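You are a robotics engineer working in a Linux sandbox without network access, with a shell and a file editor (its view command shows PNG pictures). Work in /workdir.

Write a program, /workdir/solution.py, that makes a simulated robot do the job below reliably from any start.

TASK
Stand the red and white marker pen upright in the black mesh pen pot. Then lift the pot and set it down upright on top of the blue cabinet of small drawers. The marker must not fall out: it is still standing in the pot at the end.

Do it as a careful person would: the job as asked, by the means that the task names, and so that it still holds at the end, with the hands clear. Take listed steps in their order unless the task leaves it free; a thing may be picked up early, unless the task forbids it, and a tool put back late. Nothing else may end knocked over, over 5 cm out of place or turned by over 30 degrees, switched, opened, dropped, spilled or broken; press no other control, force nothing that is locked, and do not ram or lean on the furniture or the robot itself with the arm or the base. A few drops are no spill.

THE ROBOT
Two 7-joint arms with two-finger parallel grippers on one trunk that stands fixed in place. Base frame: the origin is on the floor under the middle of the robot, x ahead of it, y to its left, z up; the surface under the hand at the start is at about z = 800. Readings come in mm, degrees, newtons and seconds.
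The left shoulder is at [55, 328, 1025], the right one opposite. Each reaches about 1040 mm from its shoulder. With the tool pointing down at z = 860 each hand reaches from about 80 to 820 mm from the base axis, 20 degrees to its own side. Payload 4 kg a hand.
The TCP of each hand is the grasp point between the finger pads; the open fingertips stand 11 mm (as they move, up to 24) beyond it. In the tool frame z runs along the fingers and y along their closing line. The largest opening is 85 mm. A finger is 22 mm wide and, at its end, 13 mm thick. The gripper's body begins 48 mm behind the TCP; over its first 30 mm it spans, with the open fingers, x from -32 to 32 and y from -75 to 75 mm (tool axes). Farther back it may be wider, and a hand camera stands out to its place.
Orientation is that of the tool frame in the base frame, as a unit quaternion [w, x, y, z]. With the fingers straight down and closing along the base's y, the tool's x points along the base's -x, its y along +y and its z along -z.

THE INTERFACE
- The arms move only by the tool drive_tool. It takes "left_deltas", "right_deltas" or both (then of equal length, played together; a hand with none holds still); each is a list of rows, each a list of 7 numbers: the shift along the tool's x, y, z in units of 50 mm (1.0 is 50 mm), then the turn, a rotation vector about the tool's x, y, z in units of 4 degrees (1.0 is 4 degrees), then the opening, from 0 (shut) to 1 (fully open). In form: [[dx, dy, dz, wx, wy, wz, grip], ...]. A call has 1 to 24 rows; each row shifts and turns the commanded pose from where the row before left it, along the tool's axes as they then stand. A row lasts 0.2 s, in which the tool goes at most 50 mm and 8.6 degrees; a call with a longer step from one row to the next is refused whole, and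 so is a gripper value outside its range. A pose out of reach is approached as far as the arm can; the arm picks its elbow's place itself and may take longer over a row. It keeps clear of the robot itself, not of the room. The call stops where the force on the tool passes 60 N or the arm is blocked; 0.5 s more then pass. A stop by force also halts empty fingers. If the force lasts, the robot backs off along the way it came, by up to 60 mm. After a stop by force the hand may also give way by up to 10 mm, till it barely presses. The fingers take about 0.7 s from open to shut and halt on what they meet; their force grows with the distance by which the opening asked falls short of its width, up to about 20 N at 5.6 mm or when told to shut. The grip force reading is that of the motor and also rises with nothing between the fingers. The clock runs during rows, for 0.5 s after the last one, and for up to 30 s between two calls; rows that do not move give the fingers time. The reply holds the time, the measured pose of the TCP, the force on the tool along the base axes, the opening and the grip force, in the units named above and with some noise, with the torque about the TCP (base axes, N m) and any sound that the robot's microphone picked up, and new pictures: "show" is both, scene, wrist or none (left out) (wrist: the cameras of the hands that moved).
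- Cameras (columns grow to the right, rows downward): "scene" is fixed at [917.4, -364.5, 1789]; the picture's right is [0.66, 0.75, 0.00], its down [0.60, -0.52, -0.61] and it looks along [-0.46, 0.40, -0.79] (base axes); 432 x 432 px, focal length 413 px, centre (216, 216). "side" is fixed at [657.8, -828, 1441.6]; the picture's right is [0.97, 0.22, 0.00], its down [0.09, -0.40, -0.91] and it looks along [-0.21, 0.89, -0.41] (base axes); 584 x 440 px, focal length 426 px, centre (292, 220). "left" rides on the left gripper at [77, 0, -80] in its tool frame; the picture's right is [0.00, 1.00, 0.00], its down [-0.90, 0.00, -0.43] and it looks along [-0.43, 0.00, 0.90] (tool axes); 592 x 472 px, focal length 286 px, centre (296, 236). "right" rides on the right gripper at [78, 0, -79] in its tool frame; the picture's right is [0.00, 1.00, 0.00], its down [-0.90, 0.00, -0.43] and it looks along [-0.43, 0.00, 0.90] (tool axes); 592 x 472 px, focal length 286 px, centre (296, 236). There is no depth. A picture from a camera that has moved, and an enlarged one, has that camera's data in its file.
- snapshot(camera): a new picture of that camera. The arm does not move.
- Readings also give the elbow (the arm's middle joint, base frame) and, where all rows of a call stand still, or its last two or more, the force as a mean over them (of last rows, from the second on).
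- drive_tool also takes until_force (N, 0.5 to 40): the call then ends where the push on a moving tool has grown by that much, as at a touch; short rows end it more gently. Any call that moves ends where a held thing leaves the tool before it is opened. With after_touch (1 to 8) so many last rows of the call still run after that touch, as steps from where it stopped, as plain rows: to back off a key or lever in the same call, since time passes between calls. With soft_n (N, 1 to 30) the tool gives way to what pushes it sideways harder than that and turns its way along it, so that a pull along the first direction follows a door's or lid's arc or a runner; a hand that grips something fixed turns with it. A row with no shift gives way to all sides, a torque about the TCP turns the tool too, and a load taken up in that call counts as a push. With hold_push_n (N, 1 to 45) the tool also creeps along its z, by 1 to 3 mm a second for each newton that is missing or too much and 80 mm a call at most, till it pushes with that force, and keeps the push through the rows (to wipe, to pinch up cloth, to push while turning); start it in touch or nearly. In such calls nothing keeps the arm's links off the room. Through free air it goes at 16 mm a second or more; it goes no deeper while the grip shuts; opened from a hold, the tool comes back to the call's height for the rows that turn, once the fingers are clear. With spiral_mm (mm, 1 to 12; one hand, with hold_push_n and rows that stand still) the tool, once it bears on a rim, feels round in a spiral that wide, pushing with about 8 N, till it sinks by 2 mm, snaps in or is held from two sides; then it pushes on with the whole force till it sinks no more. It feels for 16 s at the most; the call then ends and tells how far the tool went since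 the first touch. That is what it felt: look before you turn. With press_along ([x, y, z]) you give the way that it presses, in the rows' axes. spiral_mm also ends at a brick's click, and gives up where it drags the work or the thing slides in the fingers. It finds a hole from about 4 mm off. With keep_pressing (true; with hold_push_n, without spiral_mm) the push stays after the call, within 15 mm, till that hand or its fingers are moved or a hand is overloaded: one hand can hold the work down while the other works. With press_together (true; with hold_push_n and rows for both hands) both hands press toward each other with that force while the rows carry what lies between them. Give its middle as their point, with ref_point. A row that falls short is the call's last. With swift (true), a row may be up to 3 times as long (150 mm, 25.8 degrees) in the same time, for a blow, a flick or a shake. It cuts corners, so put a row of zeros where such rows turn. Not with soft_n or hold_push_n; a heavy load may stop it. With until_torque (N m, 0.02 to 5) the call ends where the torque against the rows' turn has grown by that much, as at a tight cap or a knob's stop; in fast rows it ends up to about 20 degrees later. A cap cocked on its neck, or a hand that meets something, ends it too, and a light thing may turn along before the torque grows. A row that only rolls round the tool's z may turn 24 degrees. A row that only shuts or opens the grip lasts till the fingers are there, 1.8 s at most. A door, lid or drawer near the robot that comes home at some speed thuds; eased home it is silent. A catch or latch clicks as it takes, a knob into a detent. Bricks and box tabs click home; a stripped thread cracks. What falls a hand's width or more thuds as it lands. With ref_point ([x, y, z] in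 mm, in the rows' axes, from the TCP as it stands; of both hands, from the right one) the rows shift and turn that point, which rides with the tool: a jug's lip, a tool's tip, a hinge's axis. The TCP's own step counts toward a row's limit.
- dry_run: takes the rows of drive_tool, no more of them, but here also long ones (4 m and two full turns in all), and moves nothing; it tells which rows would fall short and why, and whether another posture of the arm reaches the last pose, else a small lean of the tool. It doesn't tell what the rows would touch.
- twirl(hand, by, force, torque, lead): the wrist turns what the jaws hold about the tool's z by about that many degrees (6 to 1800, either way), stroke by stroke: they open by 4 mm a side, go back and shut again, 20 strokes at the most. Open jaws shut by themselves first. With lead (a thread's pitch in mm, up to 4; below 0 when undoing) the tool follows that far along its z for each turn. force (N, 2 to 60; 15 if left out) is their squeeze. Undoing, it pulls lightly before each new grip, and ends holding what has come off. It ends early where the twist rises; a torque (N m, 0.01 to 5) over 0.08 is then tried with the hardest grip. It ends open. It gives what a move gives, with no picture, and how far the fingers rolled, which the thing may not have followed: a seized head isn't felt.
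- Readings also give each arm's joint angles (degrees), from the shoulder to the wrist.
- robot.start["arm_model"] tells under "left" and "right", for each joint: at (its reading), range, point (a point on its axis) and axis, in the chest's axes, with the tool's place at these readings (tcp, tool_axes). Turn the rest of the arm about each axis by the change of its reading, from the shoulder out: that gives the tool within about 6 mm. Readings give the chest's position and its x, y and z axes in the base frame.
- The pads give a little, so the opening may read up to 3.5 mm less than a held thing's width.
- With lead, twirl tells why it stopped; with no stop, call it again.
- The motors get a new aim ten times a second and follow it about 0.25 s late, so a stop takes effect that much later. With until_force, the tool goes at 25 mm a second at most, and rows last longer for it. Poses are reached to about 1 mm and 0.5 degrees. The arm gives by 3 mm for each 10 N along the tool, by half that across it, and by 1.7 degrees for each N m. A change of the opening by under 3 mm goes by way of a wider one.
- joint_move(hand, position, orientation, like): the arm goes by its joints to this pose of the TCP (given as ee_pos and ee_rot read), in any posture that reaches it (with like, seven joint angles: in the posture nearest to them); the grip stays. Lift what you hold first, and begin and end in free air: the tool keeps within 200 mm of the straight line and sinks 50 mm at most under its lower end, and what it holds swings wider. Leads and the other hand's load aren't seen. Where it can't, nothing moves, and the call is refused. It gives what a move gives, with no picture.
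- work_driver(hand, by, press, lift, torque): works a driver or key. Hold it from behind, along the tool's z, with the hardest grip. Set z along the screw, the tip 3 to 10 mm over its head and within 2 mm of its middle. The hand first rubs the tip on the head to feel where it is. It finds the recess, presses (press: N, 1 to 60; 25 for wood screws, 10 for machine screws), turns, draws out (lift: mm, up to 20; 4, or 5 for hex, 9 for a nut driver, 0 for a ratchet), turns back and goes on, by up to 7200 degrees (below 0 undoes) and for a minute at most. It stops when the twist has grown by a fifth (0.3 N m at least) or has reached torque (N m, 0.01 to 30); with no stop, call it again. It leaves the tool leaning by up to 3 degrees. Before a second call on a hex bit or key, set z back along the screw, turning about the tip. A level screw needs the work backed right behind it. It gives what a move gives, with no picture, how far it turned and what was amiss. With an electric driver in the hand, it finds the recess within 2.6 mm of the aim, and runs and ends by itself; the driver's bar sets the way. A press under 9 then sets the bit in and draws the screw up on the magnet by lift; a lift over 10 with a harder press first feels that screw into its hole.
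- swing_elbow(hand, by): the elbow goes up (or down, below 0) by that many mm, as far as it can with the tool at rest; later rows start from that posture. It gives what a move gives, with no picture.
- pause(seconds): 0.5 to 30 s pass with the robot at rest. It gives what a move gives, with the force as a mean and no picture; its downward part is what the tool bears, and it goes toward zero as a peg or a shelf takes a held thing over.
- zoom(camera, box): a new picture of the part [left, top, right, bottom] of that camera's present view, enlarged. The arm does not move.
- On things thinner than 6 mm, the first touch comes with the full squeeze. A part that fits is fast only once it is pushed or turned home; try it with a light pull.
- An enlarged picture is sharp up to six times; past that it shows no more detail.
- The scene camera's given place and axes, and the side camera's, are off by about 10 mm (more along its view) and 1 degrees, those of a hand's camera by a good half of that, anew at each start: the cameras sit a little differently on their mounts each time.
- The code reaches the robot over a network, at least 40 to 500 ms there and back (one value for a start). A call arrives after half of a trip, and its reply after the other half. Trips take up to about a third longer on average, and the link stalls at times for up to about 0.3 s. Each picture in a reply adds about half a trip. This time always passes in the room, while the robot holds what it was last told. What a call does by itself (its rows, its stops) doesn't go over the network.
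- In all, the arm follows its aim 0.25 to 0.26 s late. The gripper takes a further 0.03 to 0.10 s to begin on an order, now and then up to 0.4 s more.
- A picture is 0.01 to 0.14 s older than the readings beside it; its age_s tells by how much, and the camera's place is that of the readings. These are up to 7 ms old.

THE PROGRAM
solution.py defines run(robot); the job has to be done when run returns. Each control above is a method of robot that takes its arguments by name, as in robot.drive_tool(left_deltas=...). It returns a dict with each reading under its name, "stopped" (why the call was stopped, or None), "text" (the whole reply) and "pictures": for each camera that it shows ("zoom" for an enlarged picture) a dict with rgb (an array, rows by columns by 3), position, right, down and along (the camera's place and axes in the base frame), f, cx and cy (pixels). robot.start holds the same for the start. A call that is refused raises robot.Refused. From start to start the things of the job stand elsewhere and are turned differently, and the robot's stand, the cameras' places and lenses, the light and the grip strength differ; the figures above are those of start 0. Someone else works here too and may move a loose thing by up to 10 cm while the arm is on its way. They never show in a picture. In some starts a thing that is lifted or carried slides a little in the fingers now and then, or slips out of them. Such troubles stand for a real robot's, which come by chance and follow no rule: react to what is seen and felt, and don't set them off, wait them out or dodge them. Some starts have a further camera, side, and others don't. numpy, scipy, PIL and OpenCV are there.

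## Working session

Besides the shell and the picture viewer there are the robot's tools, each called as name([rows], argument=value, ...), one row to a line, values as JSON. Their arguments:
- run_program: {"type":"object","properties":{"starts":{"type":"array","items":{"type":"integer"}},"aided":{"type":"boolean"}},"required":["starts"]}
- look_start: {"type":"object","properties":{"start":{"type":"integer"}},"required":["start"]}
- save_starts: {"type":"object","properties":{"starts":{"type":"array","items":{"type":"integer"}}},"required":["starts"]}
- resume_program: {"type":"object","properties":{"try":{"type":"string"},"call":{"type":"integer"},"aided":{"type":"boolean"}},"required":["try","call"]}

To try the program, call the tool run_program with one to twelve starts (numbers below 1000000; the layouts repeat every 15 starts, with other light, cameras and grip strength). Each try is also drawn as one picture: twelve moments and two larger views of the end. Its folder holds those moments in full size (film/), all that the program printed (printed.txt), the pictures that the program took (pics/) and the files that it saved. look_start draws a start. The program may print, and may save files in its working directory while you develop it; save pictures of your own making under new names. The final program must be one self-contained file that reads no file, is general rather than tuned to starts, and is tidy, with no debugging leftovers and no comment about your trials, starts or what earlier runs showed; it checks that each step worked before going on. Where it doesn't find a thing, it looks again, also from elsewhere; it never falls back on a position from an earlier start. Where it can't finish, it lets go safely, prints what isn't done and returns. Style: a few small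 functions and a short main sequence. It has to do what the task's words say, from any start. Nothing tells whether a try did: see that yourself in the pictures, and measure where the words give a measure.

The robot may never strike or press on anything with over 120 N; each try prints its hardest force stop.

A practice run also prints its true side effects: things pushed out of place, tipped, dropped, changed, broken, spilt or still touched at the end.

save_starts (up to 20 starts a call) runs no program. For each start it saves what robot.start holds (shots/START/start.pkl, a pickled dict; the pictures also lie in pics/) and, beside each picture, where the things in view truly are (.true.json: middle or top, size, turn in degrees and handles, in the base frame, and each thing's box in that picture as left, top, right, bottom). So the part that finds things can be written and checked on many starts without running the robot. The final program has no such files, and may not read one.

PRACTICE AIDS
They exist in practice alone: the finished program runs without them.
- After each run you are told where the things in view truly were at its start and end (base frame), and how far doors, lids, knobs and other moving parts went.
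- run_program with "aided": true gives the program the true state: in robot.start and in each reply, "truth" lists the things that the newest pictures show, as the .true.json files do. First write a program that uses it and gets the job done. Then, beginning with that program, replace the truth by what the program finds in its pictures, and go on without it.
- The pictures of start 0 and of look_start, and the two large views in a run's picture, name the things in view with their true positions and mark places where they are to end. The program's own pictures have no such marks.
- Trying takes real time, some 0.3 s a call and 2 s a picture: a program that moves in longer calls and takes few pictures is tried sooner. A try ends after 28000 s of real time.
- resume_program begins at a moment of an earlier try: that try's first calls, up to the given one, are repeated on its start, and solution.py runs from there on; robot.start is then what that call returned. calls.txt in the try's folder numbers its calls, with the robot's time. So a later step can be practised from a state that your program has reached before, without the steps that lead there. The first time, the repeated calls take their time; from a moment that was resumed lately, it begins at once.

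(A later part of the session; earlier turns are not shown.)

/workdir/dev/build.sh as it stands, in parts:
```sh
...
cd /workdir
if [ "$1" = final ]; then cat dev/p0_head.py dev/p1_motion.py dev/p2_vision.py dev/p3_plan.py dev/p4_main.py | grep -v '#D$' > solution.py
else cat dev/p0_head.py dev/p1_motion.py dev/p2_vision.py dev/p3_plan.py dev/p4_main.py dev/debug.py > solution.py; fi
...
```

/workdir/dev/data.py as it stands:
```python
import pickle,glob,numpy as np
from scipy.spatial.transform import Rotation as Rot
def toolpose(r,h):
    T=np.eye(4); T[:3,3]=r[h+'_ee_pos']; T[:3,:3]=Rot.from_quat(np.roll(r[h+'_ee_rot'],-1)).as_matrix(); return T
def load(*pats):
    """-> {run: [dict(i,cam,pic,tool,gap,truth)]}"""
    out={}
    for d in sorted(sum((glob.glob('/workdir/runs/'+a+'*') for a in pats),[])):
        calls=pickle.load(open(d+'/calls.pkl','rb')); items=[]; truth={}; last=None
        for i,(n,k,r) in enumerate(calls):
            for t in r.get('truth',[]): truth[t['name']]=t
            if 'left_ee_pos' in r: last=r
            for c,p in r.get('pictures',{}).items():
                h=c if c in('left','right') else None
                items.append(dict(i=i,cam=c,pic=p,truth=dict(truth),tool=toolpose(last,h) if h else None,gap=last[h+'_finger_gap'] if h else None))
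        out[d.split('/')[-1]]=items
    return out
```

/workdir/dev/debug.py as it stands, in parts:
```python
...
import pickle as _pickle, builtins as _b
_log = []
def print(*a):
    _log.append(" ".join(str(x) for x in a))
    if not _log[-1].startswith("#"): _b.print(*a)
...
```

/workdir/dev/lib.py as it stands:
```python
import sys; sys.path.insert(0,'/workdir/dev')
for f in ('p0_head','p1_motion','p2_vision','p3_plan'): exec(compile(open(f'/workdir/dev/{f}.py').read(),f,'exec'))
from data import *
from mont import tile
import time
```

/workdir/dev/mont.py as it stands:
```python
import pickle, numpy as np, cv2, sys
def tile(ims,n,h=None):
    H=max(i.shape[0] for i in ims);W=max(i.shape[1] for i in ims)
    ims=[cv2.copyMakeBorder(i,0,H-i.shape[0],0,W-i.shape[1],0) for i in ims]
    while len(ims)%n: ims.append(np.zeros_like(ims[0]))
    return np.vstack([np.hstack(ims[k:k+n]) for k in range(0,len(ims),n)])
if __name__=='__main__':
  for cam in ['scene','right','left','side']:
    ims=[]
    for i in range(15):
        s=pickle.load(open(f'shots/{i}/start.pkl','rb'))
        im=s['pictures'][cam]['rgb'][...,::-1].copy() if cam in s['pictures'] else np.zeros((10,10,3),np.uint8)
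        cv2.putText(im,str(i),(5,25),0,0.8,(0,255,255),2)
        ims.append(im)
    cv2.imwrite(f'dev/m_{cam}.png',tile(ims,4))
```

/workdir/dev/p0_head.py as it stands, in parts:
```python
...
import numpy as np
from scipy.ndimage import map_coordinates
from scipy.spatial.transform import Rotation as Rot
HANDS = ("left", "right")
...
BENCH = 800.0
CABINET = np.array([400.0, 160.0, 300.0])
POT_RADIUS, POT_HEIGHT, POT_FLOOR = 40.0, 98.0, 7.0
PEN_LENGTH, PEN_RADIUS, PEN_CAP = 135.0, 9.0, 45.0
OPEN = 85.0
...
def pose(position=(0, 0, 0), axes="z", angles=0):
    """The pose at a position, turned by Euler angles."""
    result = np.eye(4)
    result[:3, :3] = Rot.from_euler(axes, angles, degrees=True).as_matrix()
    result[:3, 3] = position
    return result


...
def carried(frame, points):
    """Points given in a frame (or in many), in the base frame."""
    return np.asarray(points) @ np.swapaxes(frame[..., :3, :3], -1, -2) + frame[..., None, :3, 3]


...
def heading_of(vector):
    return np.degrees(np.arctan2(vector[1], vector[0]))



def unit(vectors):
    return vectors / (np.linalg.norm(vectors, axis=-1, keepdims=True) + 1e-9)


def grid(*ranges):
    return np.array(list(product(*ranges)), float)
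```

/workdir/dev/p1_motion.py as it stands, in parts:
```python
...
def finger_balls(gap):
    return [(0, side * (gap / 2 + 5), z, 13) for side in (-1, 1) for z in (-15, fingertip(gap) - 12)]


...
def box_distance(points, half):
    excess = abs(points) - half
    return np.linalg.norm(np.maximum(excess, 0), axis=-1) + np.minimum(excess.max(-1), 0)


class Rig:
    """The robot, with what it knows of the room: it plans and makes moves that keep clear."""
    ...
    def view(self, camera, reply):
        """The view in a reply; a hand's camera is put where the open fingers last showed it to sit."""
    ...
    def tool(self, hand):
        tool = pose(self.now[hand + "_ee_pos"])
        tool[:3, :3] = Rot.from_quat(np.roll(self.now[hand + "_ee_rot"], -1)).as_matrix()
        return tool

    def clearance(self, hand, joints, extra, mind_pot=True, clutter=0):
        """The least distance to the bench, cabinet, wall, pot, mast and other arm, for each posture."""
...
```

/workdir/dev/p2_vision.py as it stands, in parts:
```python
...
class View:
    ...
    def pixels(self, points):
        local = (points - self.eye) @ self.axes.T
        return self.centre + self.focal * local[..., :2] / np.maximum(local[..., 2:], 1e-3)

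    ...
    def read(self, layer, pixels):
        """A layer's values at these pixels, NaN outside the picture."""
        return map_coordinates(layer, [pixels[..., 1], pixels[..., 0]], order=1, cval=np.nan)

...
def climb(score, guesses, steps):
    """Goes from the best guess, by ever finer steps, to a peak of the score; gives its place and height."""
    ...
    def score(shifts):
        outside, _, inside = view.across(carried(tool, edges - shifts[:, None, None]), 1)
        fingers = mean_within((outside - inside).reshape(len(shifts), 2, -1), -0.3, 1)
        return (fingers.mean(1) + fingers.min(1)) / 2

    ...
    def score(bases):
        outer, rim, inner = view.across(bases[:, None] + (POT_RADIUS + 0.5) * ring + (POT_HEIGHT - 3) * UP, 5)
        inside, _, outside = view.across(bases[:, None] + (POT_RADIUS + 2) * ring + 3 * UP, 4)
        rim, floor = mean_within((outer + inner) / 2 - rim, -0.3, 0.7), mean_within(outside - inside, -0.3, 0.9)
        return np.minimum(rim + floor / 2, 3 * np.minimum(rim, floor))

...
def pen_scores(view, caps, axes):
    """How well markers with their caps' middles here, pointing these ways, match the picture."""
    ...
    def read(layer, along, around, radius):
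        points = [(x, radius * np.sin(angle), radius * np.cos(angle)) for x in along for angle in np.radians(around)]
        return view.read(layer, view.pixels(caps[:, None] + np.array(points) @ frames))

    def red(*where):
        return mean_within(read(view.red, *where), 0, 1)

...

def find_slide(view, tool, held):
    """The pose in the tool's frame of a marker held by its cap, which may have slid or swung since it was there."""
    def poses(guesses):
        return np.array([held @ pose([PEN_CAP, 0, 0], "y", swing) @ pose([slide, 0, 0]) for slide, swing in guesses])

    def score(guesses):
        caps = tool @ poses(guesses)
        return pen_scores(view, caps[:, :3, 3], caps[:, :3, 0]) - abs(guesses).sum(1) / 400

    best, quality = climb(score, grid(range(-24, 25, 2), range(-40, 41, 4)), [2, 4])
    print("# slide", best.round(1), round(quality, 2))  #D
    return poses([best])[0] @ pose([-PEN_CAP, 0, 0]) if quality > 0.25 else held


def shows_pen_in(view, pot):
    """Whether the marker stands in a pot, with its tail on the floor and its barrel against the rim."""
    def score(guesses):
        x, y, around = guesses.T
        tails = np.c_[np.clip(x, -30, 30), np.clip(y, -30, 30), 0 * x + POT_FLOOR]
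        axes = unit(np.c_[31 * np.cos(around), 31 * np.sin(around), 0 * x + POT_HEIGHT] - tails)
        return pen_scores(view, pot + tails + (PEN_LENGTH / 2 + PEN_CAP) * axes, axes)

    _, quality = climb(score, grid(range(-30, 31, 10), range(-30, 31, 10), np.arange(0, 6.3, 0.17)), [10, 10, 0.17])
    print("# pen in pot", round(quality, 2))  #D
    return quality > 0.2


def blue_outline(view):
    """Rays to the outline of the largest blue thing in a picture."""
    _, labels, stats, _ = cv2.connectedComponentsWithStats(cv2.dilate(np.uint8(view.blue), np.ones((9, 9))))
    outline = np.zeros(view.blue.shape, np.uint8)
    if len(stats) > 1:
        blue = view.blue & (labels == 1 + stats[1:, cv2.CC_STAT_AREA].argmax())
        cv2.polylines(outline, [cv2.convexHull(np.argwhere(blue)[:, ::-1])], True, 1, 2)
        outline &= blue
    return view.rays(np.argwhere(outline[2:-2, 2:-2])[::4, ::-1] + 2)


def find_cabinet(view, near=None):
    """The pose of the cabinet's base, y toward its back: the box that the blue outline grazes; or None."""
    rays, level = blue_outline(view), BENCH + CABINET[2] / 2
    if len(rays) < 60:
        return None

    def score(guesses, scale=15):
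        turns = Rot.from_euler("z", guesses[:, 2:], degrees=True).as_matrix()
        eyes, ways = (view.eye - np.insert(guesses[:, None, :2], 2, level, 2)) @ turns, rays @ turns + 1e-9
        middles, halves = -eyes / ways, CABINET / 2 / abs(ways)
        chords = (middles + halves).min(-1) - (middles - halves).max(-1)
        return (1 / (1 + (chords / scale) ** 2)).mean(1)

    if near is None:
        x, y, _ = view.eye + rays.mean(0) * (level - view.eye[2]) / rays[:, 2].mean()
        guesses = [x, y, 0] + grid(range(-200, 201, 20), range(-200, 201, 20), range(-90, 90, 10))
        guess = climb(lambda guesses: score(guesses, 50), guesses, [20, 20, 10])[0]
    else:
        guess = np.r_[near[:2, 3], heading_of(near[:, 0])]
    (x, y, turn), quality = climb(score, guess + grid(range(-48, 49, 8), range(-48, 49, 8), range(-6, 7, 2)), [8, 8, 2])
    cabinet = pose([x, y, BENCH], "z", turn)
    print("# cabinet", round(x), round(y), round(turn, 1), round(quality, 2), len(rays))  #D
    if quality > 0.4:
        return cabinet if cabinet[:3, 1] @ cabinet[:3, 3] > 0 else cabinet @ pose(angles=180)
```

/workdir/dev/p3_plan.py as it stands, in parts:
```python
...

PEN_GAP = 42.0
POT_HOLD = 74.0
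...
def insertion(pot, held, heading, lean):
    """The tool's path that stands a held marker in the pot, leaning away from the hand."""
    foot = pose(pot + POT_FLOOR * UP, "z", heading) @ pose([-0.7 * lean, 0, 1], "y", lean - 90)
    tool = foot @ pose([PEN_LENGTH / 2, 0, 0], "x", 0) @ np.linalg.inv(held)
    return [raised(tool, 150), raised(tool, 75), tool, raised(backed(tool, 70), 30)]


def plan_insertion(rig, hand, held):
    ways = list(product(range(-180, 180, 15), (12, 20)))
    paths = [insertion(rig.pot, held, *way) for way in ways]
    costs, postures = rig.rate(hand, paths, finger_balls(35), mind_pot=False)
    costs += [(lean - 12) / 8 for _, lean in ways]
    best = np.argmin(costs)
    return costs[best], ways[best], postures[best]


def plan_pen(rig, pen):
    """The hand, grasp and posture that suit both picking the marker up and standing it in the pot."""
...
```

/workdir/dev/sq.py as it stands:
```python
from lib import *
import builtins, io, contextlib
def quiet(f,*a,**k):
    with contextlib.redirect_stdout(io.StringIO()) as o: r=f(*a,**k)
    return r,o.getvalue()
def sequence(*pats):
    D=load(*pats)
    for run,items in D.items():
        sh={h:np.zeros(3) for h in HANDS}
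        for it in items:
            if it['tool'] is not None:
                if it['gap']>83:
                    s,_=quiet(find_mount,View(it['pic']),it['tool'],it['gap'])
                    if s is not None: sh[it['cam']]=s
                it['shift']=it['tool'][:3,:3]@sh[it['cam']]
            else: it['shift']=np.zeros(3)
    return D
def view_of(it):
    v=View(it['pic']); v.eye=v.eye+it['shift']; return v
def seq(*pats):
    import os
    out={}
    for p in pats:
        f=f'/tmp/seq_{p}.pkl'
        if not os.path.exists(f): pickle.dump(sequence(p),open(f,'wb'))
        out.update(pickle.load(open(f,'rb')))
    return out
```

View /workdir/dev/v.png

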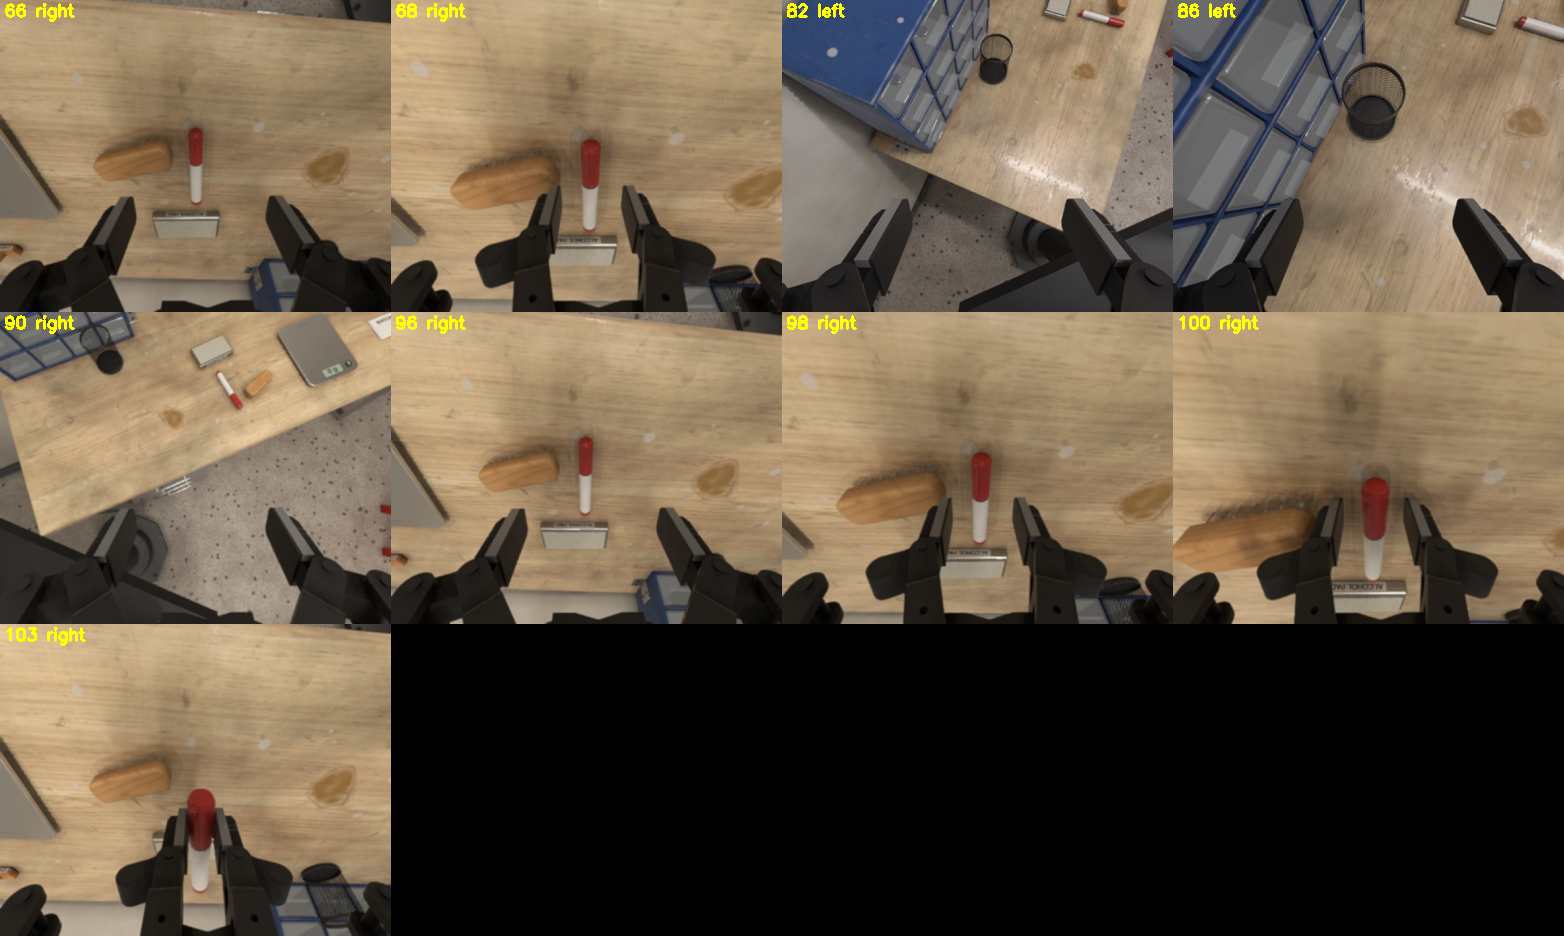

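```bash
cd /workdir; cat > dev/acc.py <<'EOF'
"""vision errors against truth, from logs"""
import sys,re,glob,pickle,numpy as np
from collections import defaultdict
S=defaultdict(list)
num=lambda s:[float(x) for x in re.findall(r'-?\d+\.?\d*',s)]
for d in sorted(sum((glob.glob('/workdir/runs/'+a+'*') for a in sys.argv[1:]),[])):
    calls=pickle.load(open(d+'/calls.pkl','rb')); T={}; i=0; cam='start'; last=calls[0][2]; truths=[]; lasts=[]
    for n,k,r in calls:
        for t in r.get('truth',[]): T[t['name']]=t
        if 'left_ee_pos' in r: last=r
        truths.append(dict(T)); lasts.append(last)
    for l in open(d+'/log.txt'):
        m=re.match(r'# (\d+) (\w+) (\w*)',l)
        if m: i=int(m[1]); cam=m[3]; continue
        T=truths[i]; r=lasts[i]; tag=(d[-11:].strip('/_'),i)
        tcp=np.array(r[cam+'_ee_pos']) if cam in('left','right') else None; gap=r[cam+'_finger_gap'] if tcp is not None else 0
        if l.startswith('# pen in pot'):
            ins=np.linalg.norm((np.array(T['marker pen']['centre'])-T['pen pot']['centre'])[:2])<35
            S['inpot '+str(ins)].append((0,0,num(l)[0],tag))
        elif l.startswith('# pot'):
            v=num(l); c=np.array(T['pen pot']['centre']); dist=np.linalg.norm(tcp-c) if tcp is not None else 999
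            key='pot '+('fixed' if tcp is None else 'top' if c[2]>1000 else 'far' if dist>300 else ('inspect' if gap>80 else 'inspect+pen') if dist>170 else 'd110' if dist>105 else 'd70' if dist>70 else 'd35' if dist>40 else 'd0')
            S[key].append((np.linalg.norm(v[:2]-c[:2]),0,v[3],tag))
        elif l.startswith('# pen'):
            v=num(l); t=T['marker pen']; c=np.array(t['centre']); h=tcp[2]-825 if tcp is not None else 999
            key='pen '+('fixed' if tcp is None else 'far' if h>200 else 'h110' if h>80 else 'h50' if h>20 else 'h0')
            e=np.array(v[:2])-c[:2]; a=np.radians(t['yaw'])
            S[key].append((np.linalg.norm(e),abs(e@[-np.sin(a),np.cos(a)]+45*np.radians((v[3]-t['yaw']+180)%360-180)),v[4],tag))
        elif l.startswith('# cabinet'):
            v=num(l); t=next(x['small parts cabinet top'] for x in truths if 'small parts cabinet top' in x); e=np.array(v[:2])-t['top'][:2]
            S['cab '+('scene' if tcp is None else 'near')].append((e@[.707,.707],e@[.707,-.707],v[3],tag)); S['cab yaw '+('scene' if tcp is None else 'near')].append(((v[2]+45+90)%180-90,0,v[3],tag))
        elif l.startswith('# slide'):
            v=num(l); S['slide'].append((v[0],v[1],v[2],tag))
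for k in sorted(S):
    A=np.array([s[:3] for s in S[k]]); p=lambda a:' '.join(f'{x:.2g}' if abs(x)<10 else f'{x:.0f}' for x in np.percentile(a,[0,50,90,100]))
    print(f"{k:16}n={len(A):3} a[{p(A[:,0])}] b[{p(A[:,1])}] q[{p(A[:,2])}] worst {S[k][abs(A[:,0]).argmax()][3]} lowq {S[k][A[:,2].argmin()][3]}")
EOF
python3 dev/acc.py 010
```

```text
cab near        n= 12 a[-7.1 4.6 7.1 7.8] b[-4.9 2.5 5.6 6.4] q[0.7 0.81 0.93 0.94] worst ('010_start20', 21) lowq ('010_start28', 23)
cab scene       n= 12 a[-23 -5.7 17 20] b[-25 6.7 33 38] q[0.63 0.75 0.92 0.94] worst ('010_start21', 0) lowq ('010_start20', 0)
cab yaw near    n= 12 a[-1.6 -0.1 1.7 4.8] b[0 0 0 0] q[0.7 0.81 0.93 0.94] worst ('010_start28', 23) lowq ('010_start28', 23)
cab yaw scene   n= 12 a[-0.6 0.4 0.7 4.1] b[0 0 0 0] q[0.63 0.75 0.92 0.94] worst ('010_start30', 0) lowq ('010_start20', 0)
inpot False     n= 18 a[0 0 0 0] b[0 0 0 0] q[0 0 0 0] worst ('010_start20', 29) lowq ('010_start20', 29)
inpot True      n= 24 a[0 0 0 0] b[0 0 0 0] q[0.32 0.96 0.99 1] worst ('010_start20', 57) lowq ('010_start27', 108)
pen far         n= 14 a[0.78 4.3 10 19] b[0.29 1.8 4.9 5.9] q[0.38 0.78 0.92 0.94] worst ('010_start31', 55) lowq ('010_start27', 30)
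pen fixed       n=  5 a[1.2 13 28 32] b[0.056 5.9 13 17] q[0.59 0.81 0.84 0.84] worst ('010_start30', 33) lowq ('010_start25', 52)
pen h0          n= 12 a[0.64 1.3 2.2 3.8] b[0.46 1.1 1.6 1.7] q[0.39 0.72 0.84 0.96] worst ('010_start20', 38) lowq ('010_start24', 42)
pen h110        n= 18 a[0.71 1.4 2.6 2.8] b[0.023 0.48 1.8 2.4] q[0.82 0.94 0.96 0.98] worst ('010_start31', 59) lowq ('010_start24', 38)
pen h50         n= 18 a[0.85 1.8 2.6 274] b[0.21 1.4 2.1 238] q[0.32 0.84 0.95 0.96] worst ('010_start25', 34) lowq ('010_start25', 34)
pot d110        n= 12 a[0.86 1.6 2.9 441] b[0 0 0 0] q[-1 0.89 0.95 0.97] worst ('010_start25', 86) lowq ('010_start25', 86)
pot d35         n= 12 a[0.22 0.94 1.6 1.7] b[0 0 0 0] q[0.75 0.8 0.88 0.89] worst ('010_start31', 93) lowq ('010_start27', 95)
pot d70         n= 12 a[0.1 0.98 2.3 2.6] b[0 0 0 0] q[0.8 0.85 0.94 0.96] worst ('010_start31', 91) lowq ('010_start24', 72)
pot far         n= 33 a[0.14 2.2 8.2 441] b[0 0 0 0] q[-1 0.66 0.74 0.78] worst ('010_start25', 27) lowq ('010_start25', 27)
pot fixed       n=  5 a[1.2 10 19 23] b[0 0 0 0] q[0.66 0.69 0.76 0.79] worst ('010_start31', 47) lowq ('010_start27', 47)
pot inspect+pen n= 12 a[0.51 2 5 6.4] b[0 0 0 0] q[0.57 0.69 0.74 0.77] worst ('010_start28', 107) lowq ('010_start28', 107)
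pot top         n= 12 a[0.2 1.4 4.5 5] b[0 0 0 0] q[0.6 0.69 0.75 0.75] worst ('010_start31', 106) lowq ('010_start27', 108)
slide           n= 24 a[-3.3 -0.65 1.1 1.7] b[-13 0.1 0.87 3.9] q[0.35 0.65 0.8 0.95] worst ('010_start29', 41) lowq ('010_start29', 49)
```

```bash
cd /workdir; sed -i 's/^_log = \[\]/_log = []; np.set_printoptions(suppress=True)/' dev/debug.py; cat > dev/tcab.py <<'EOF'
from sq import *
D=seq(*sys.argv[1:]); ims=[]; E=[]
for run,items in D.items():
    it=next(x for x in items if x['i']>0); t=next(x['truth']['small parts cabinet top'] for x in items if 'small parts cabinet top' in x['truth'])
    v=view_of(it); true=pose([*t['top'][:2],BENCH],'z',t['yaw'])
    c,o=quiet(find_cabinet,v,true@pose([15,-15,0],'z',2))
    e=(np.linalg.inv(true)@c); E.append([*e[:2,3],heading_of(e[:,0])]); print(run,np.round(E[-1],1),o.split()[-2:])
    im=it['pic']['rgb'][...,::-1].copy()
    for p in v.pixels(v.eye+blue_outline(v)*300): cv2.circle(im,tuple(p.round().astype(int)),1,(0,255,255),-1)
    for p in v.pixels(carried(true,grid((-200,200),(-80,80),(0,300)))): cv2.circle(im,tuple(p.round().astype(int)),2,(0,0,255),-1)
    ims.append(cv2.resize(im[:330,60:-60],None,fx=0.83,fy=0.83,interpolation=cv2.INTER_AREA))
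print(np.mean(E,0).round(1),np.std(E,0).round(1),abs(np.array(E)).max(0).round(1))
cv2.imwrite('/workdir/dev/v.png',tile(ims[:12],4))
EOF
cd dev; python3 tcab.py 010
```

```text
010_start20 [6.  7.5 0.5] ['0.94', '279']
010_start21 [-0.2  7.1 -0.1] ['0.86', '271']
010_start22 [-3.3  4.6 -0.8] ['0.85', '269']
010_start23 [ 5.2 -2.  -0.6] ['0.8', '243']
010_start24 [-4.4  4.9  0.5] ['0.94', '283']
010_start25 [ 2.6  0.7 -1.4] ['0.81', '270']
010_start26 [ 1.5  7.  -1.6] ['0.82', '247']
010_start27 [0.5 2.4 3. ] ['0.73', '259']
010_start28 [ 4.5 -5.2 -0.3] ['0.72', '241']
010_start29 [-1.1  3.1 -1.2] ['0.75', '275']
010_start30 [1.2 4.4 0.9] ['0.88', '267']
010_start31 [ 5.9 -4.3 -0.1] ['0.78', '300']
[ 1.5  2.5 -0.1] [3.3 4.2 1.2] [6.  7.5 3. ]
```

View /workdir/dev/v.png

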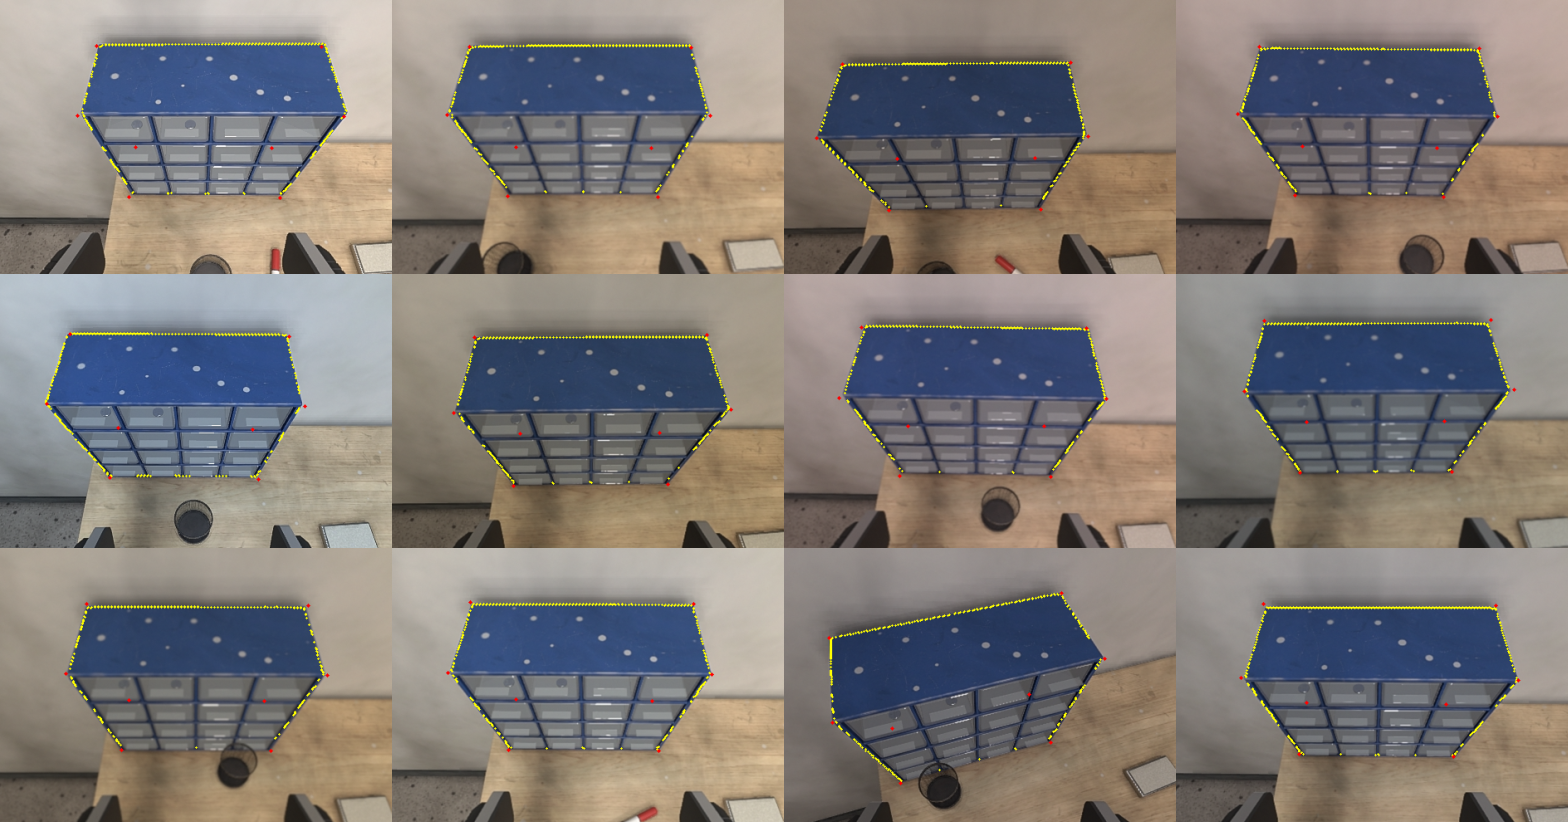

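```bash
cd /workdir/dev; cat > t.py <<'EOF'
from sq import *
import inspect as I
src=open('p2_vision.py').read(); src=src[src.index('def find_cabinet'):]
D=seq('010'); V=[]
for run,items in D.items():
    it=next(x for x in items if x['i']>0); t=next(x['truth']['small parts cabinet top'] for x in items if 'small parts cabinet top' in x['truth'])
    V.append((view_of(it),pose([*t['top'][:2],BENCH],'z',t['yaw'])))
rng=np.random.default_rng(0)
for shrink,scale in product((0,2,3.5),(15,30)):
    exec(src.replace('CABINET / 2 / abs',f'(CABINET / 2 - {shrink}) / abs').replace('scale=15',f'scale={scale}'))
    E=[];Q=[]
    for v,true in V:
        for k in range(2):
            c,o=quiet(find_cabinet,v,true@pose([*rng.uniform(-30,30,2),0],'z',rng.uniform(-4,4)))
            e=(np.linalg.inv(true)@c); E.append([*e[:2,3],heading_of(e[:,0])]); Q.append(float(o.split()[-2]))
    print(shrink,scale,np.mean(E,0).round(1),np.std(E,0).round(1),abs(np.array(E)).max(0).round(1),min(Q))
EOF
python3 t.py
```

```text
0 15 [1.5 2.  0. ] [3.8 4.8 1.3] [8.7 7.7 4.8] 0.7
0 30 [0.5 4.6 0.3] [2.7 2.5 0.9] [6.  8.6 2.6] 0.87
2 15 [-0.1  3.2  0.2] [3.  2.9 0.4] [6.7 8.  0.8] 0.81
2 30 [-0.1  3.2  0.2] [2.8 2.8 0.4] [5.7 8.2 0.8] 0.94
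3.5 15 [-0.9  3.7  0.3] [4.8 4.5 0.7] [14.5 13.5  1.6] 0.68
3.5 30 [-0.4  2.3  0.2] [3.  2.8 0.6] [5.8 7.8 1.2] 0.85
```

```bash
cd /workdir; python3 - <<'EOF'
p='dev/p2_vision.py'; s=open(p).read()
s=s.replace("CABINET / 2 / abs(ways)","(CABINET / 2 - 2) / abs(ways)").replace("def score(guesses, scale=15)","def score(guesses, scale=30)").replace("score(guesses, 50)","score(guesses, 60)")
open(p,'w').write(s)
p='dev/p3_plan.py'; s=open(p).read()
s=s.replace("PEN_GAP = 42.0","PEN_GAP = 32.0")
s=s.replace('pose([-0.7 * lean, 0, 1], "y", lean - 90)','pose([18 - 1.6 * lean, 0, 1], "y", lean - 90)').replace('pose([PEN_LENGTH / 2, 0, 0], "x", 0)','pose([PEN_LENGTH / 2, 0, 0])')
s=s.replace("(12, 20)))","(9, 14, 20)))").replace("(lean - 12) / 8","(lean - 9) / 8")
open(p,'w').write(s)
EOF
cat > dev/mc.py <<'EOF'
from lib import *
import sys
class FakeRobot: pass
L={}
for d in sorted(glob.glob('/workdir/runs/00[678]_start*')):
    n=int(d.split('start')[1])
    if n>=15: continue
    calls=pickle.load(open(d+'/calls.pkl','rb')); T={}
    for _,_,r in calls[::-1]:
        for t in r.get('truth',[]): T[t['name']]=t
    L[n]=(calls[0][2],T)
def make(n):
    start,T=L[n]; R=FakeRobot(); R.start=dict(start); rig=Rig(R); rig.now=dict(start)
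    c=T['small parts cabinet top']; rig.cabinet=pose([*c['top'][:2],BENCH],'z',c['yaw']); rig.pot=np.array([*T['pen pot']['centre'][:2],BENCH])
    for h in HANDS:
        P=np.array([[s,-15,0,100,-20,65,35] for s in(-10,5,20,35)],float); rig.now[h+'_joint angles']=P[np.argmax(np.minimum(rig.clearance(h,P,finger_balls(OPEN)),60))].tolist()
    return rig,pose(T['marker pen']['centre'],'z',T['marker pen']['yaw'])
def free(rig,pen):
    P=carried(pen,grid(np.linspace(-67,67,10),[0],[0]))
    return min(np.linalg.norm((P-rig.pot)[:,:2],axis=1).min()-42, box_distance(carried(np.linalg.inv(rig.cabinet),P)[:,:2],CABINET[:2]/2).min())-9
if __name__=='__main__':
    rng=np.random.default_rng(int(sys.argv[1])); t0=time.time()
    for k in range(int(sys.argv[2])):
        n=k%15; rig,pen0=make(n)
        while True:
            a=rng.uniform(0,6.283); pen=pose(rng.uniform(50,100)*np.array([np.cos(a),np.sin(a),0]))@pen0@pose(angles=rng.uniform(-8,8))
            if free(rig,pen)>12: break
        try: h,w,q=plan_pen(rig,pen); out=(h,w)
        except Trouble: out='FAIL'
        print(n,pen[:2,3].round().tolist(),round(heading_of(pen[:,0])),'free',round(free(rig,pen)),out,flush=True)
    print(time.time()-t0)
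EOF
cd dev; (OMP_NUM_THREADS=1 python3 mc.py 1 150 > /tmp/mc1.txt & OMP_NUM_THREADS=1 python3 mc.py 2 150 > /tmp/mc2.txt; wait); cat /tmp/mc[12].txt | grep -c free; tail -n1 /tmp/mc1.txt; cat /tmp/mc[12].txt | grep -E "FAIL|, 180,"
```

```text
300
486.7201232910156
5 [692.0, -142.0] 37 free 39 ('right', (-15, 180, 0))
7 [633.0, 77.0] 98 free 13 ('right', (-15, 180, 0))
7 [661.0, 107.0] 96 free 46 ('right', (-15, 180, 0))
2 [536.0, -131.0] 134 free 40 ('right', (-15, 180, 0))
5 [679.0, -150.0] 39 free 36 ('right', (-15, 180, 0))
2 [539.0, -126.0] 137 free 35 ('right', (-15, 180, 0))
14 [729.0, -28.0] -17 free 46 ('right', (-15, 180, 0))
3 [668.0, -154.0] 140 free 13 ('right', (-5, 180, 0))
```

```bash
cd /workdir; python3 - <<'EOF'
p='dev/p2_vision.py'; s=open(p).read()
a=s.index("def find_slide"); b=s.index("def blue_outline")
s=s[:a]+'''def find_slide(view, tool, held):
    """The pose in the tool's frame of a marker held by its cap, by where the cap's two ends are seen; or None."""
    line = view.pixels(carried(tool @ held, grid(np.arange(0, 100, 0.25), [0], [0])))
    runs, count = label(view.read(view.red, line) > 0.4)
    if count == 0:
        return None
    ends = line[runs == np.bincount(runs)[1:].argmax() + 1][[0, -1]]

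    def caps(guesses):
        return np.array([held @ pose([PEN_CAP, 0, 0], "y", swing) @ pose([slide, 0, 0]) for slide, swing in guesses])

    def score(guesses):
        corners = carried(tool @ caps(guesses), [(-22.5, 0, PEN_RADIUS), (22.5, 0, -PEN_RADIUS)])
        return -np.linalg.norm(view.pixels(corners) - ends, axis=-1).sum(1)

    best, quality = climb(score, grid(range(-20, 21, 2), range(-40, 41, 4)), [2, 4])
    print("# slide", best.round(1), round(quality, 2))  #D
    return caps([best])[0] @ pose([-PEN_CAP, 0, 0]) if quality > -6 else None


def shows_pen_in(view, pot):
    """Whether the marker stands in a pot, either way up, with one end on the floor and its side against the rim."""
    def score(guesses):
        x, y, around = guesses.T
        feet = np.c_[np.clip(x, -28, 28), np.clip(y, -28, 28), 0 * x + POT_FLOOR]
        axes = unit(np.c_[28 * np.cos(around), 28 * np.sin(around), 0 * x + POT_HEIGHT] - feet)
        middles = pot + feet + PEN_LENGTH / 2 * axes
        return np.maximum(*(pen_scores(view, middles + PEN_CAP * way, way) for way in (axes, -axes)))

    _, quality = climb(score, grid(range(-24, 25, 8), range(-24, 25, 8), np.arange(0, 6.3, 0.17)), [8, 8, 0.17])
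    print("# pen in pot", round(quality, 2))  #D
    return quality > 0.2


'''+s[b:]
open(p,'w').write(s)
p='dev/p0_head.py'; s=open(p).read()
s=s.replace("import map_coordinates","import label, map_coordinates").replace("vector[0]))\n\n\n\n","vector[0]))\n\n\n")
open(p,'w').write(s)
EOF
cd dev; cat > tsl.py <<'EOF'
from sq import *
D=seq(*sys.argv[1:]); R=[]
for run,items in D.items():
    for it in items:
        if it['tool'] is None or not 12<it['gap']<26: continue
        t=it['truth']['marker pen']; v=view_of(it); tool=it['tool']
        c=np.linalg.inv(tool)@np.r_[t['centre'],1]
        # held pose from the last lying pose
        if t['centre'][2]<815: continue
        prev=[x for x in items if x['i']<it['i'] and x['cam']==it['cam'] and x['truth'].get('marker pen',{}).get('centre',[0,0,999])[2]<815][-1]
        p=prev['truth']['marker pen']; held=np.linalg.inv(prev['tool'])@pose(p['centre'],'z',p['yaw'])
        if np.linalg.norm(held[:3,3]-c[:3])>4: continue
        _,o=quiet(find_slide,v,tool,held); import re
        R.append([float(x) for x in re.findall(r'-?\d+\.?\d*',o)]+[heading_of([held[0,0],held[2,0]]),run,it['i']])
A=np.array([r[:4] for r in R]); print(len(A)); print(np.percentile(A,[0,5,25,50,75,95,100],axis=0).round(1).T)
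for k in sorted(set((A[:,3]/5).round())): m=(A[:,3]/5).round()==k; print(k*5,m.sum(),np.median(A[m],0).round(1),A[m].std(0).round(1))
for i in np.argsort(-abs(A[:,1]-np.median(A[:,1])))[:8]: print(R[i])
EOF
sed -i 's/^import time/import time; np.set_printoptions(suppress=True)/' lib.py; python3 tsl.py 006 007 008 010
```

```text
96
[[-24.9 -13.1  -4.5  -3.   -2.1  17.   19.1]
 [-45.5 -28.4  -3.6  -1.6  -0.5   1.3  35.3]
 [-39.7 -16.9  -2.5  -1.5  -0.6  -0.2  -0.1]
 [-15.2 -15.1 -15.  -14.9 -14.7  15.   15.2]]
-15.0 75 [ -3.2  -1.6  -1.5 -15. ] [6.7 7.2 6.6 0.1]
-5.0 6 [-3.2 -3.  -1.5 -5.1] [0.5 1.2 0.8 0. ]
5.0 6 [ -0.  -11.4  -0.4   5.2] [10.5 24.9 10.8  0. ]
15.0 9 [-2.4 -0.9 -1.2 15. ] [ 6.8 21.7  0.9  0.1]
[16.9, -45.5, -29.51, np.float64(5.230327615475784), '008_start11', 35]
[6.9, -42.4, -1.87, np.float64(14.864877169416566), '007_start5', 22]
[6.9, 35.3, -0.57, np.float64(15.189912975725967), '010_start20', 45]
[17.6, -29.5, -15.18, np.float64(-15.009139351349292), '010_start25', 63]
[17.3, -28.6, -18.8, np.float64(-15.035493271367036), '010_start24', 45]
[18.8, -28.4, -15.76, np.float64(-15.233395528613473), '010_start30', 68]
[19.1, -28.4, -16.23, np.float64(-15.102329361023525), '007_start4', 22]
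[18.2, -28.2, -19.4, np.float64(-15.048187392052045), '008_start9', 24]
```

```bash
cd /workdir/dev; cat > t.py <<'EOF'
from sq import *
D=seq('007','008','010'); ims=[]
for run,i in [('008_start11',35),('007_start5',22),('010_start20',45),('010_start25',63),('010_start24',45),('010_start30',68),('007_start4',22),('008_start9',24)]:
    it=next(x for x in D[run] if x['i']==i); v=view_of(it)
    a=cv2.resize(it['pic']['rgb'][200:440,245:345,::-1],None,fx=1.8,fy=1.8); b=cv2.resize(np.uint8(v.red[200:440,245:345]*255),None,fx=1.8,fy=1.8)
    ims.append(np.hstack([a,np.dstack([b]*3)]))
cv2.imwrite('v.png',tile(ims,4))
EOF
python3 t.py
```

```text
(no output)
```

View /workdir/dev/v.png

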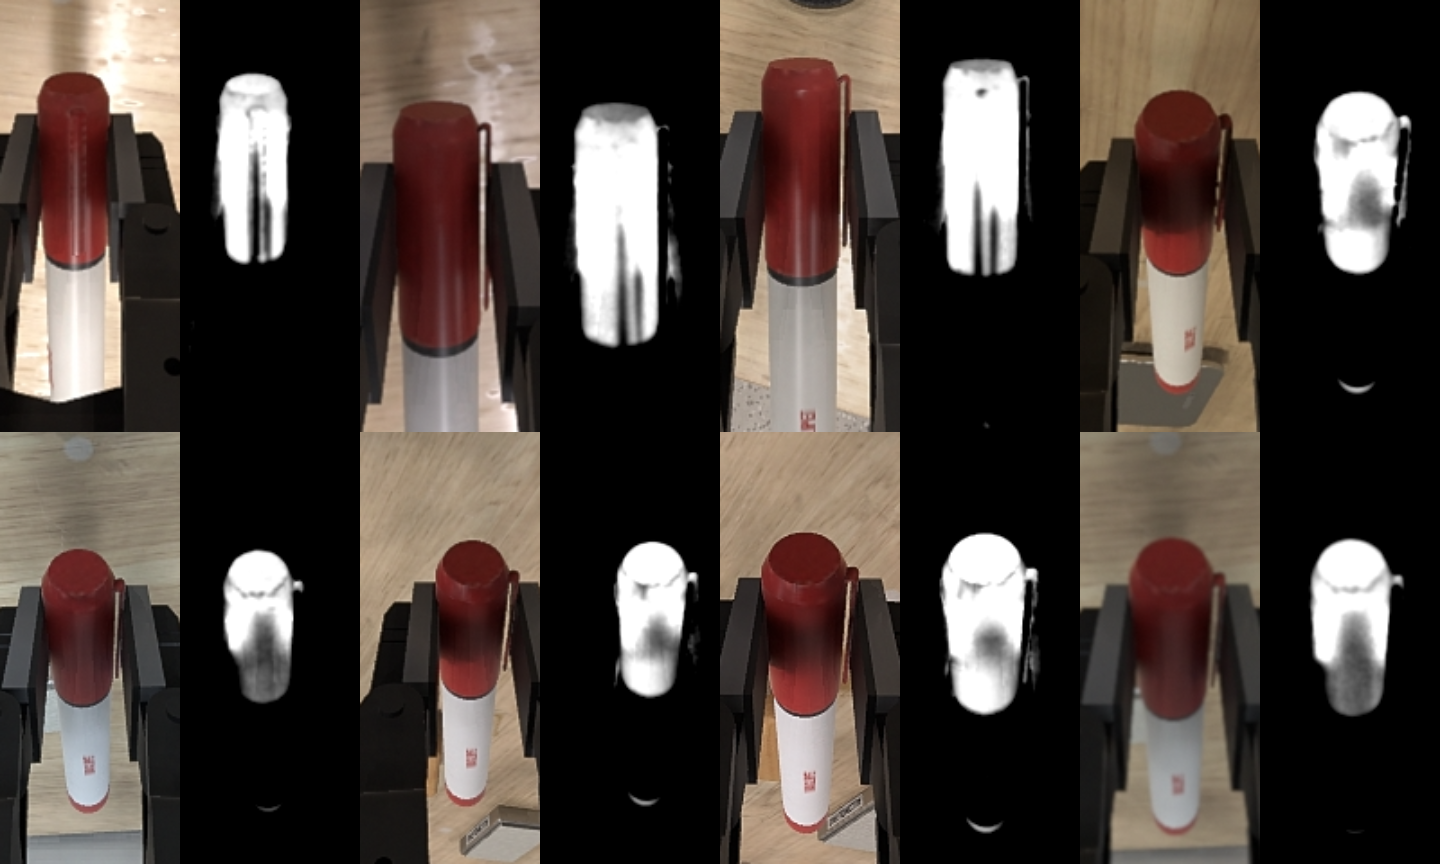

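```bash
cd /workdir; python3 - <<'EOF'
p='dev/p2_vision.py'; s=open(p).read()
s=s.replace('''    line = view.pixels(carried(tool @ held, grid(np.arange(0, 100, 0.25), [0], [0])))
    runs, count = label(view.read(view.red, line) > 0.4)
    if count == 0:
        return None
    ends = line[runs == np.bincount(runs)[1:].argmax() + 1][[0, -1]]
''','''    strip = view.pixels(carried(tool @ held, grid(np.arange(-20, 110, 0.25), range(-8, 9), [0]))).reshape(-1, 17, 2)
    runs, count = label((view.read(view.red, strip) > 0.25).sum(1) > 3)
    if count == 0:
        return None
    ends = strip[runs == np.bincount(runs)[1:].argmax() + 1][[0, -1], 8]
''')
s=s.replace("[(-22.5, 0, PEN_RADIUS), (22.5, 0, -PEN_RADIUS)]","[(-23.5, 0, PEN_RADIUS), (21.5, 0, -7)]")
open(p,'w').write(s)
EOF
cd dev; python3 tsl.py 006 007 008 010
```

```text
96
[[ -4.8  -3.3  -1.5  -0.4   0.2   1.2   2. ]
 [ -1.8  -0.8   0.2   1.5   2.9   7.7  22. ]
 [ -9.3  -5.   -2.5  -1.4  -0.8  -0.3  -0.1]
 [-15.2 -15.1 -15.  -14.9 -14.7  15.   15.2]]
-15.0 75 [ -0.5   1.1  -1.5 -15. ] [1.4 1.4 1.8 0.1]
-5.0 6 [-0.9  0.6 -1.6 -5.1] [0.5 1.4 0.8 0. ]
5.0 6 [ 0.8  4.  -0.8  5.2] [0.7 8.7 0.4 0. ]
15.0 9 [-0.4  4.5 -1.6 15. ] [0.9 3.2 0.9 0.1]
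[1.7, 22.0, -0.34, np.float64(5.260493501482815), '008_start14', 40]
[2.0, 20.4, -0.6, np.float64(5.260493501482815), '008_start14', 37]
[1.9, 11.3, -2.45, np.float64(14.864877169416566), '007_start5', 22]
[-0.4, 10.7, -1.13, np.float64(15.019006843148887), '010_start29', 45]
[-1.3, 8.3, -1.62, np.float64(15.019006843148887), '010_start29', 49]
[-0.5, 7.5, -3.03, np.float64(14.864877169416566), '007_start5', 25]
[1.6, -1.8, -1.64, np.float64(-15.125467011600767), '010_start28', 103]
[0.6, -1.5, -1.68, np.float64(-14.807982550819988), '007_start7', 19]
```

```bash
cd /workdir/dev; sed -i "s/for run,i in \[.*\]:/for run,i in [('008_start14',37),('008_start14',40),('007_start5',22),('010_start29',45)]:/" t.py; python3 t.py
```

```text
(no output)
```

View /workdir/dev/v.png

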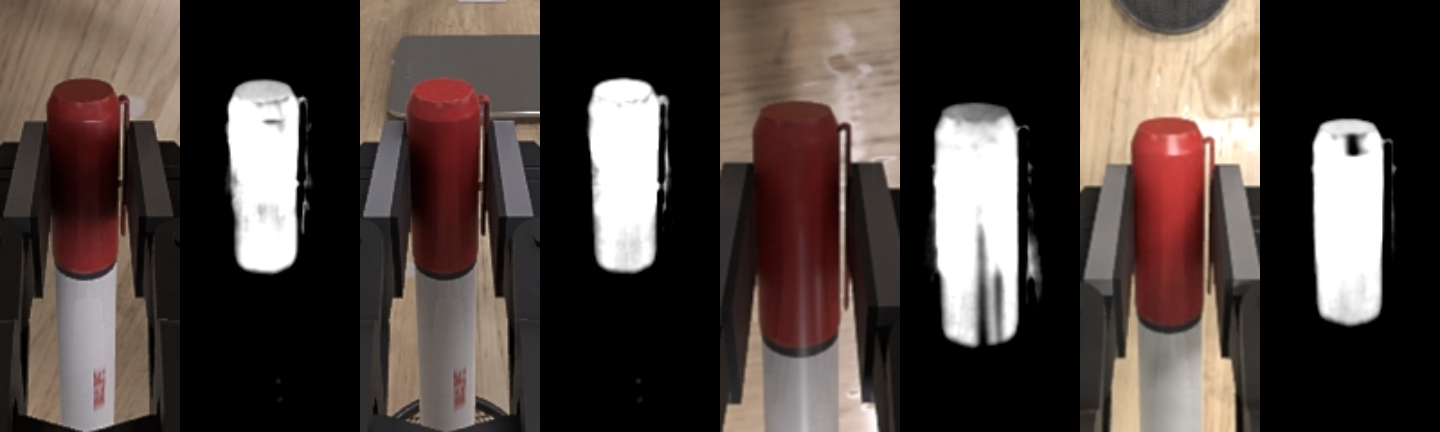

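```bash
cd /workdir; python3 - <<'EOF'
p='dev/p2_vision.py'; s=open(p).read()
a=s.index("def find_slide"); b=s.index("def shows_pen_in")
s=s[:a]+'''def red_stretch(view, pen):
    """The middle and the length of the red that a hand's camera sees along a held marker's supposed axis."""
    along = np.arange(-20, 110, 0.5)
    strip = view.read(view.red, view.pixels(carried(pen, grid(along, range(-8, 9), [0])))).reshape(len(along), -1)
    runs, _ = label((strip > 0.25).sum(1) > 3)
    longest = along[runs == np.bincount(runs, runs > 0).argmax()]
    return np.array([longest.mean(), np.ptp(longest)])


'''+s[b:]
open(p,'w').write(s)
EOF
cd dev; cat > tsl.py <<'EOF'
from sq import *
D=seq(*sys.argv[1:]); R=[]
for run,items in D.items():
    ref=None
    for it in items:
        if it['tool'] is None: continue
        if not 12<it['gap']<26: ref=None; continue
        t=it['truth']['marker pen']; v=view_of(it); tool=it['tool']
        if ref is None:
            if t['centre'][2]>815: continue
            held=np.linalg.inv(tool)@pose(t['centre'],'z',t['yaw']); ref=red_stretch(v,tool@held); continue
        R.append([*(red_stretch(v,tool@held)-ref),*ref,run,it['i']])
A=np.array([r[:4] for r in R]); print(len(A)); print(np.percentile(A,[0,5,25,50,75,95,100],axis=0).round(1).T)
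for i in np.argsort(-abs(A[:,1]))[:4]: print(R[i])
EOF
python3 tsl.py 006 007 008
```

```text
60
[[-4.2 -3.5 -2.1 -0.5  0.   0.5  0.8]
 [-1.  -0.5 -0.5  0.   0.5  2.   3. ]
 [35.5 37.6 38.8 39.1 39.5 42.5 43. ]
 [55.  56.  67.4 68.2 69.5 70.1 71.5]]
[np.float64(-3.5), np.float64(3.0), np.float64(39.5), np.float64(68.0), '007_start7', 25]
[np.float64(-4.25), np.float64(2.5), np.float64(40.0), np.float64(67.0), '007_start13', 28]
[np.float64(-3.25), np.float64(2.5), np.float64(39.5), np.float64(68.0), '007_start7', 22]
[np.float64(-4.0), np.float64(2.0), np.float64(40.0), np.float64(67.0), '007_start13', 25]
```

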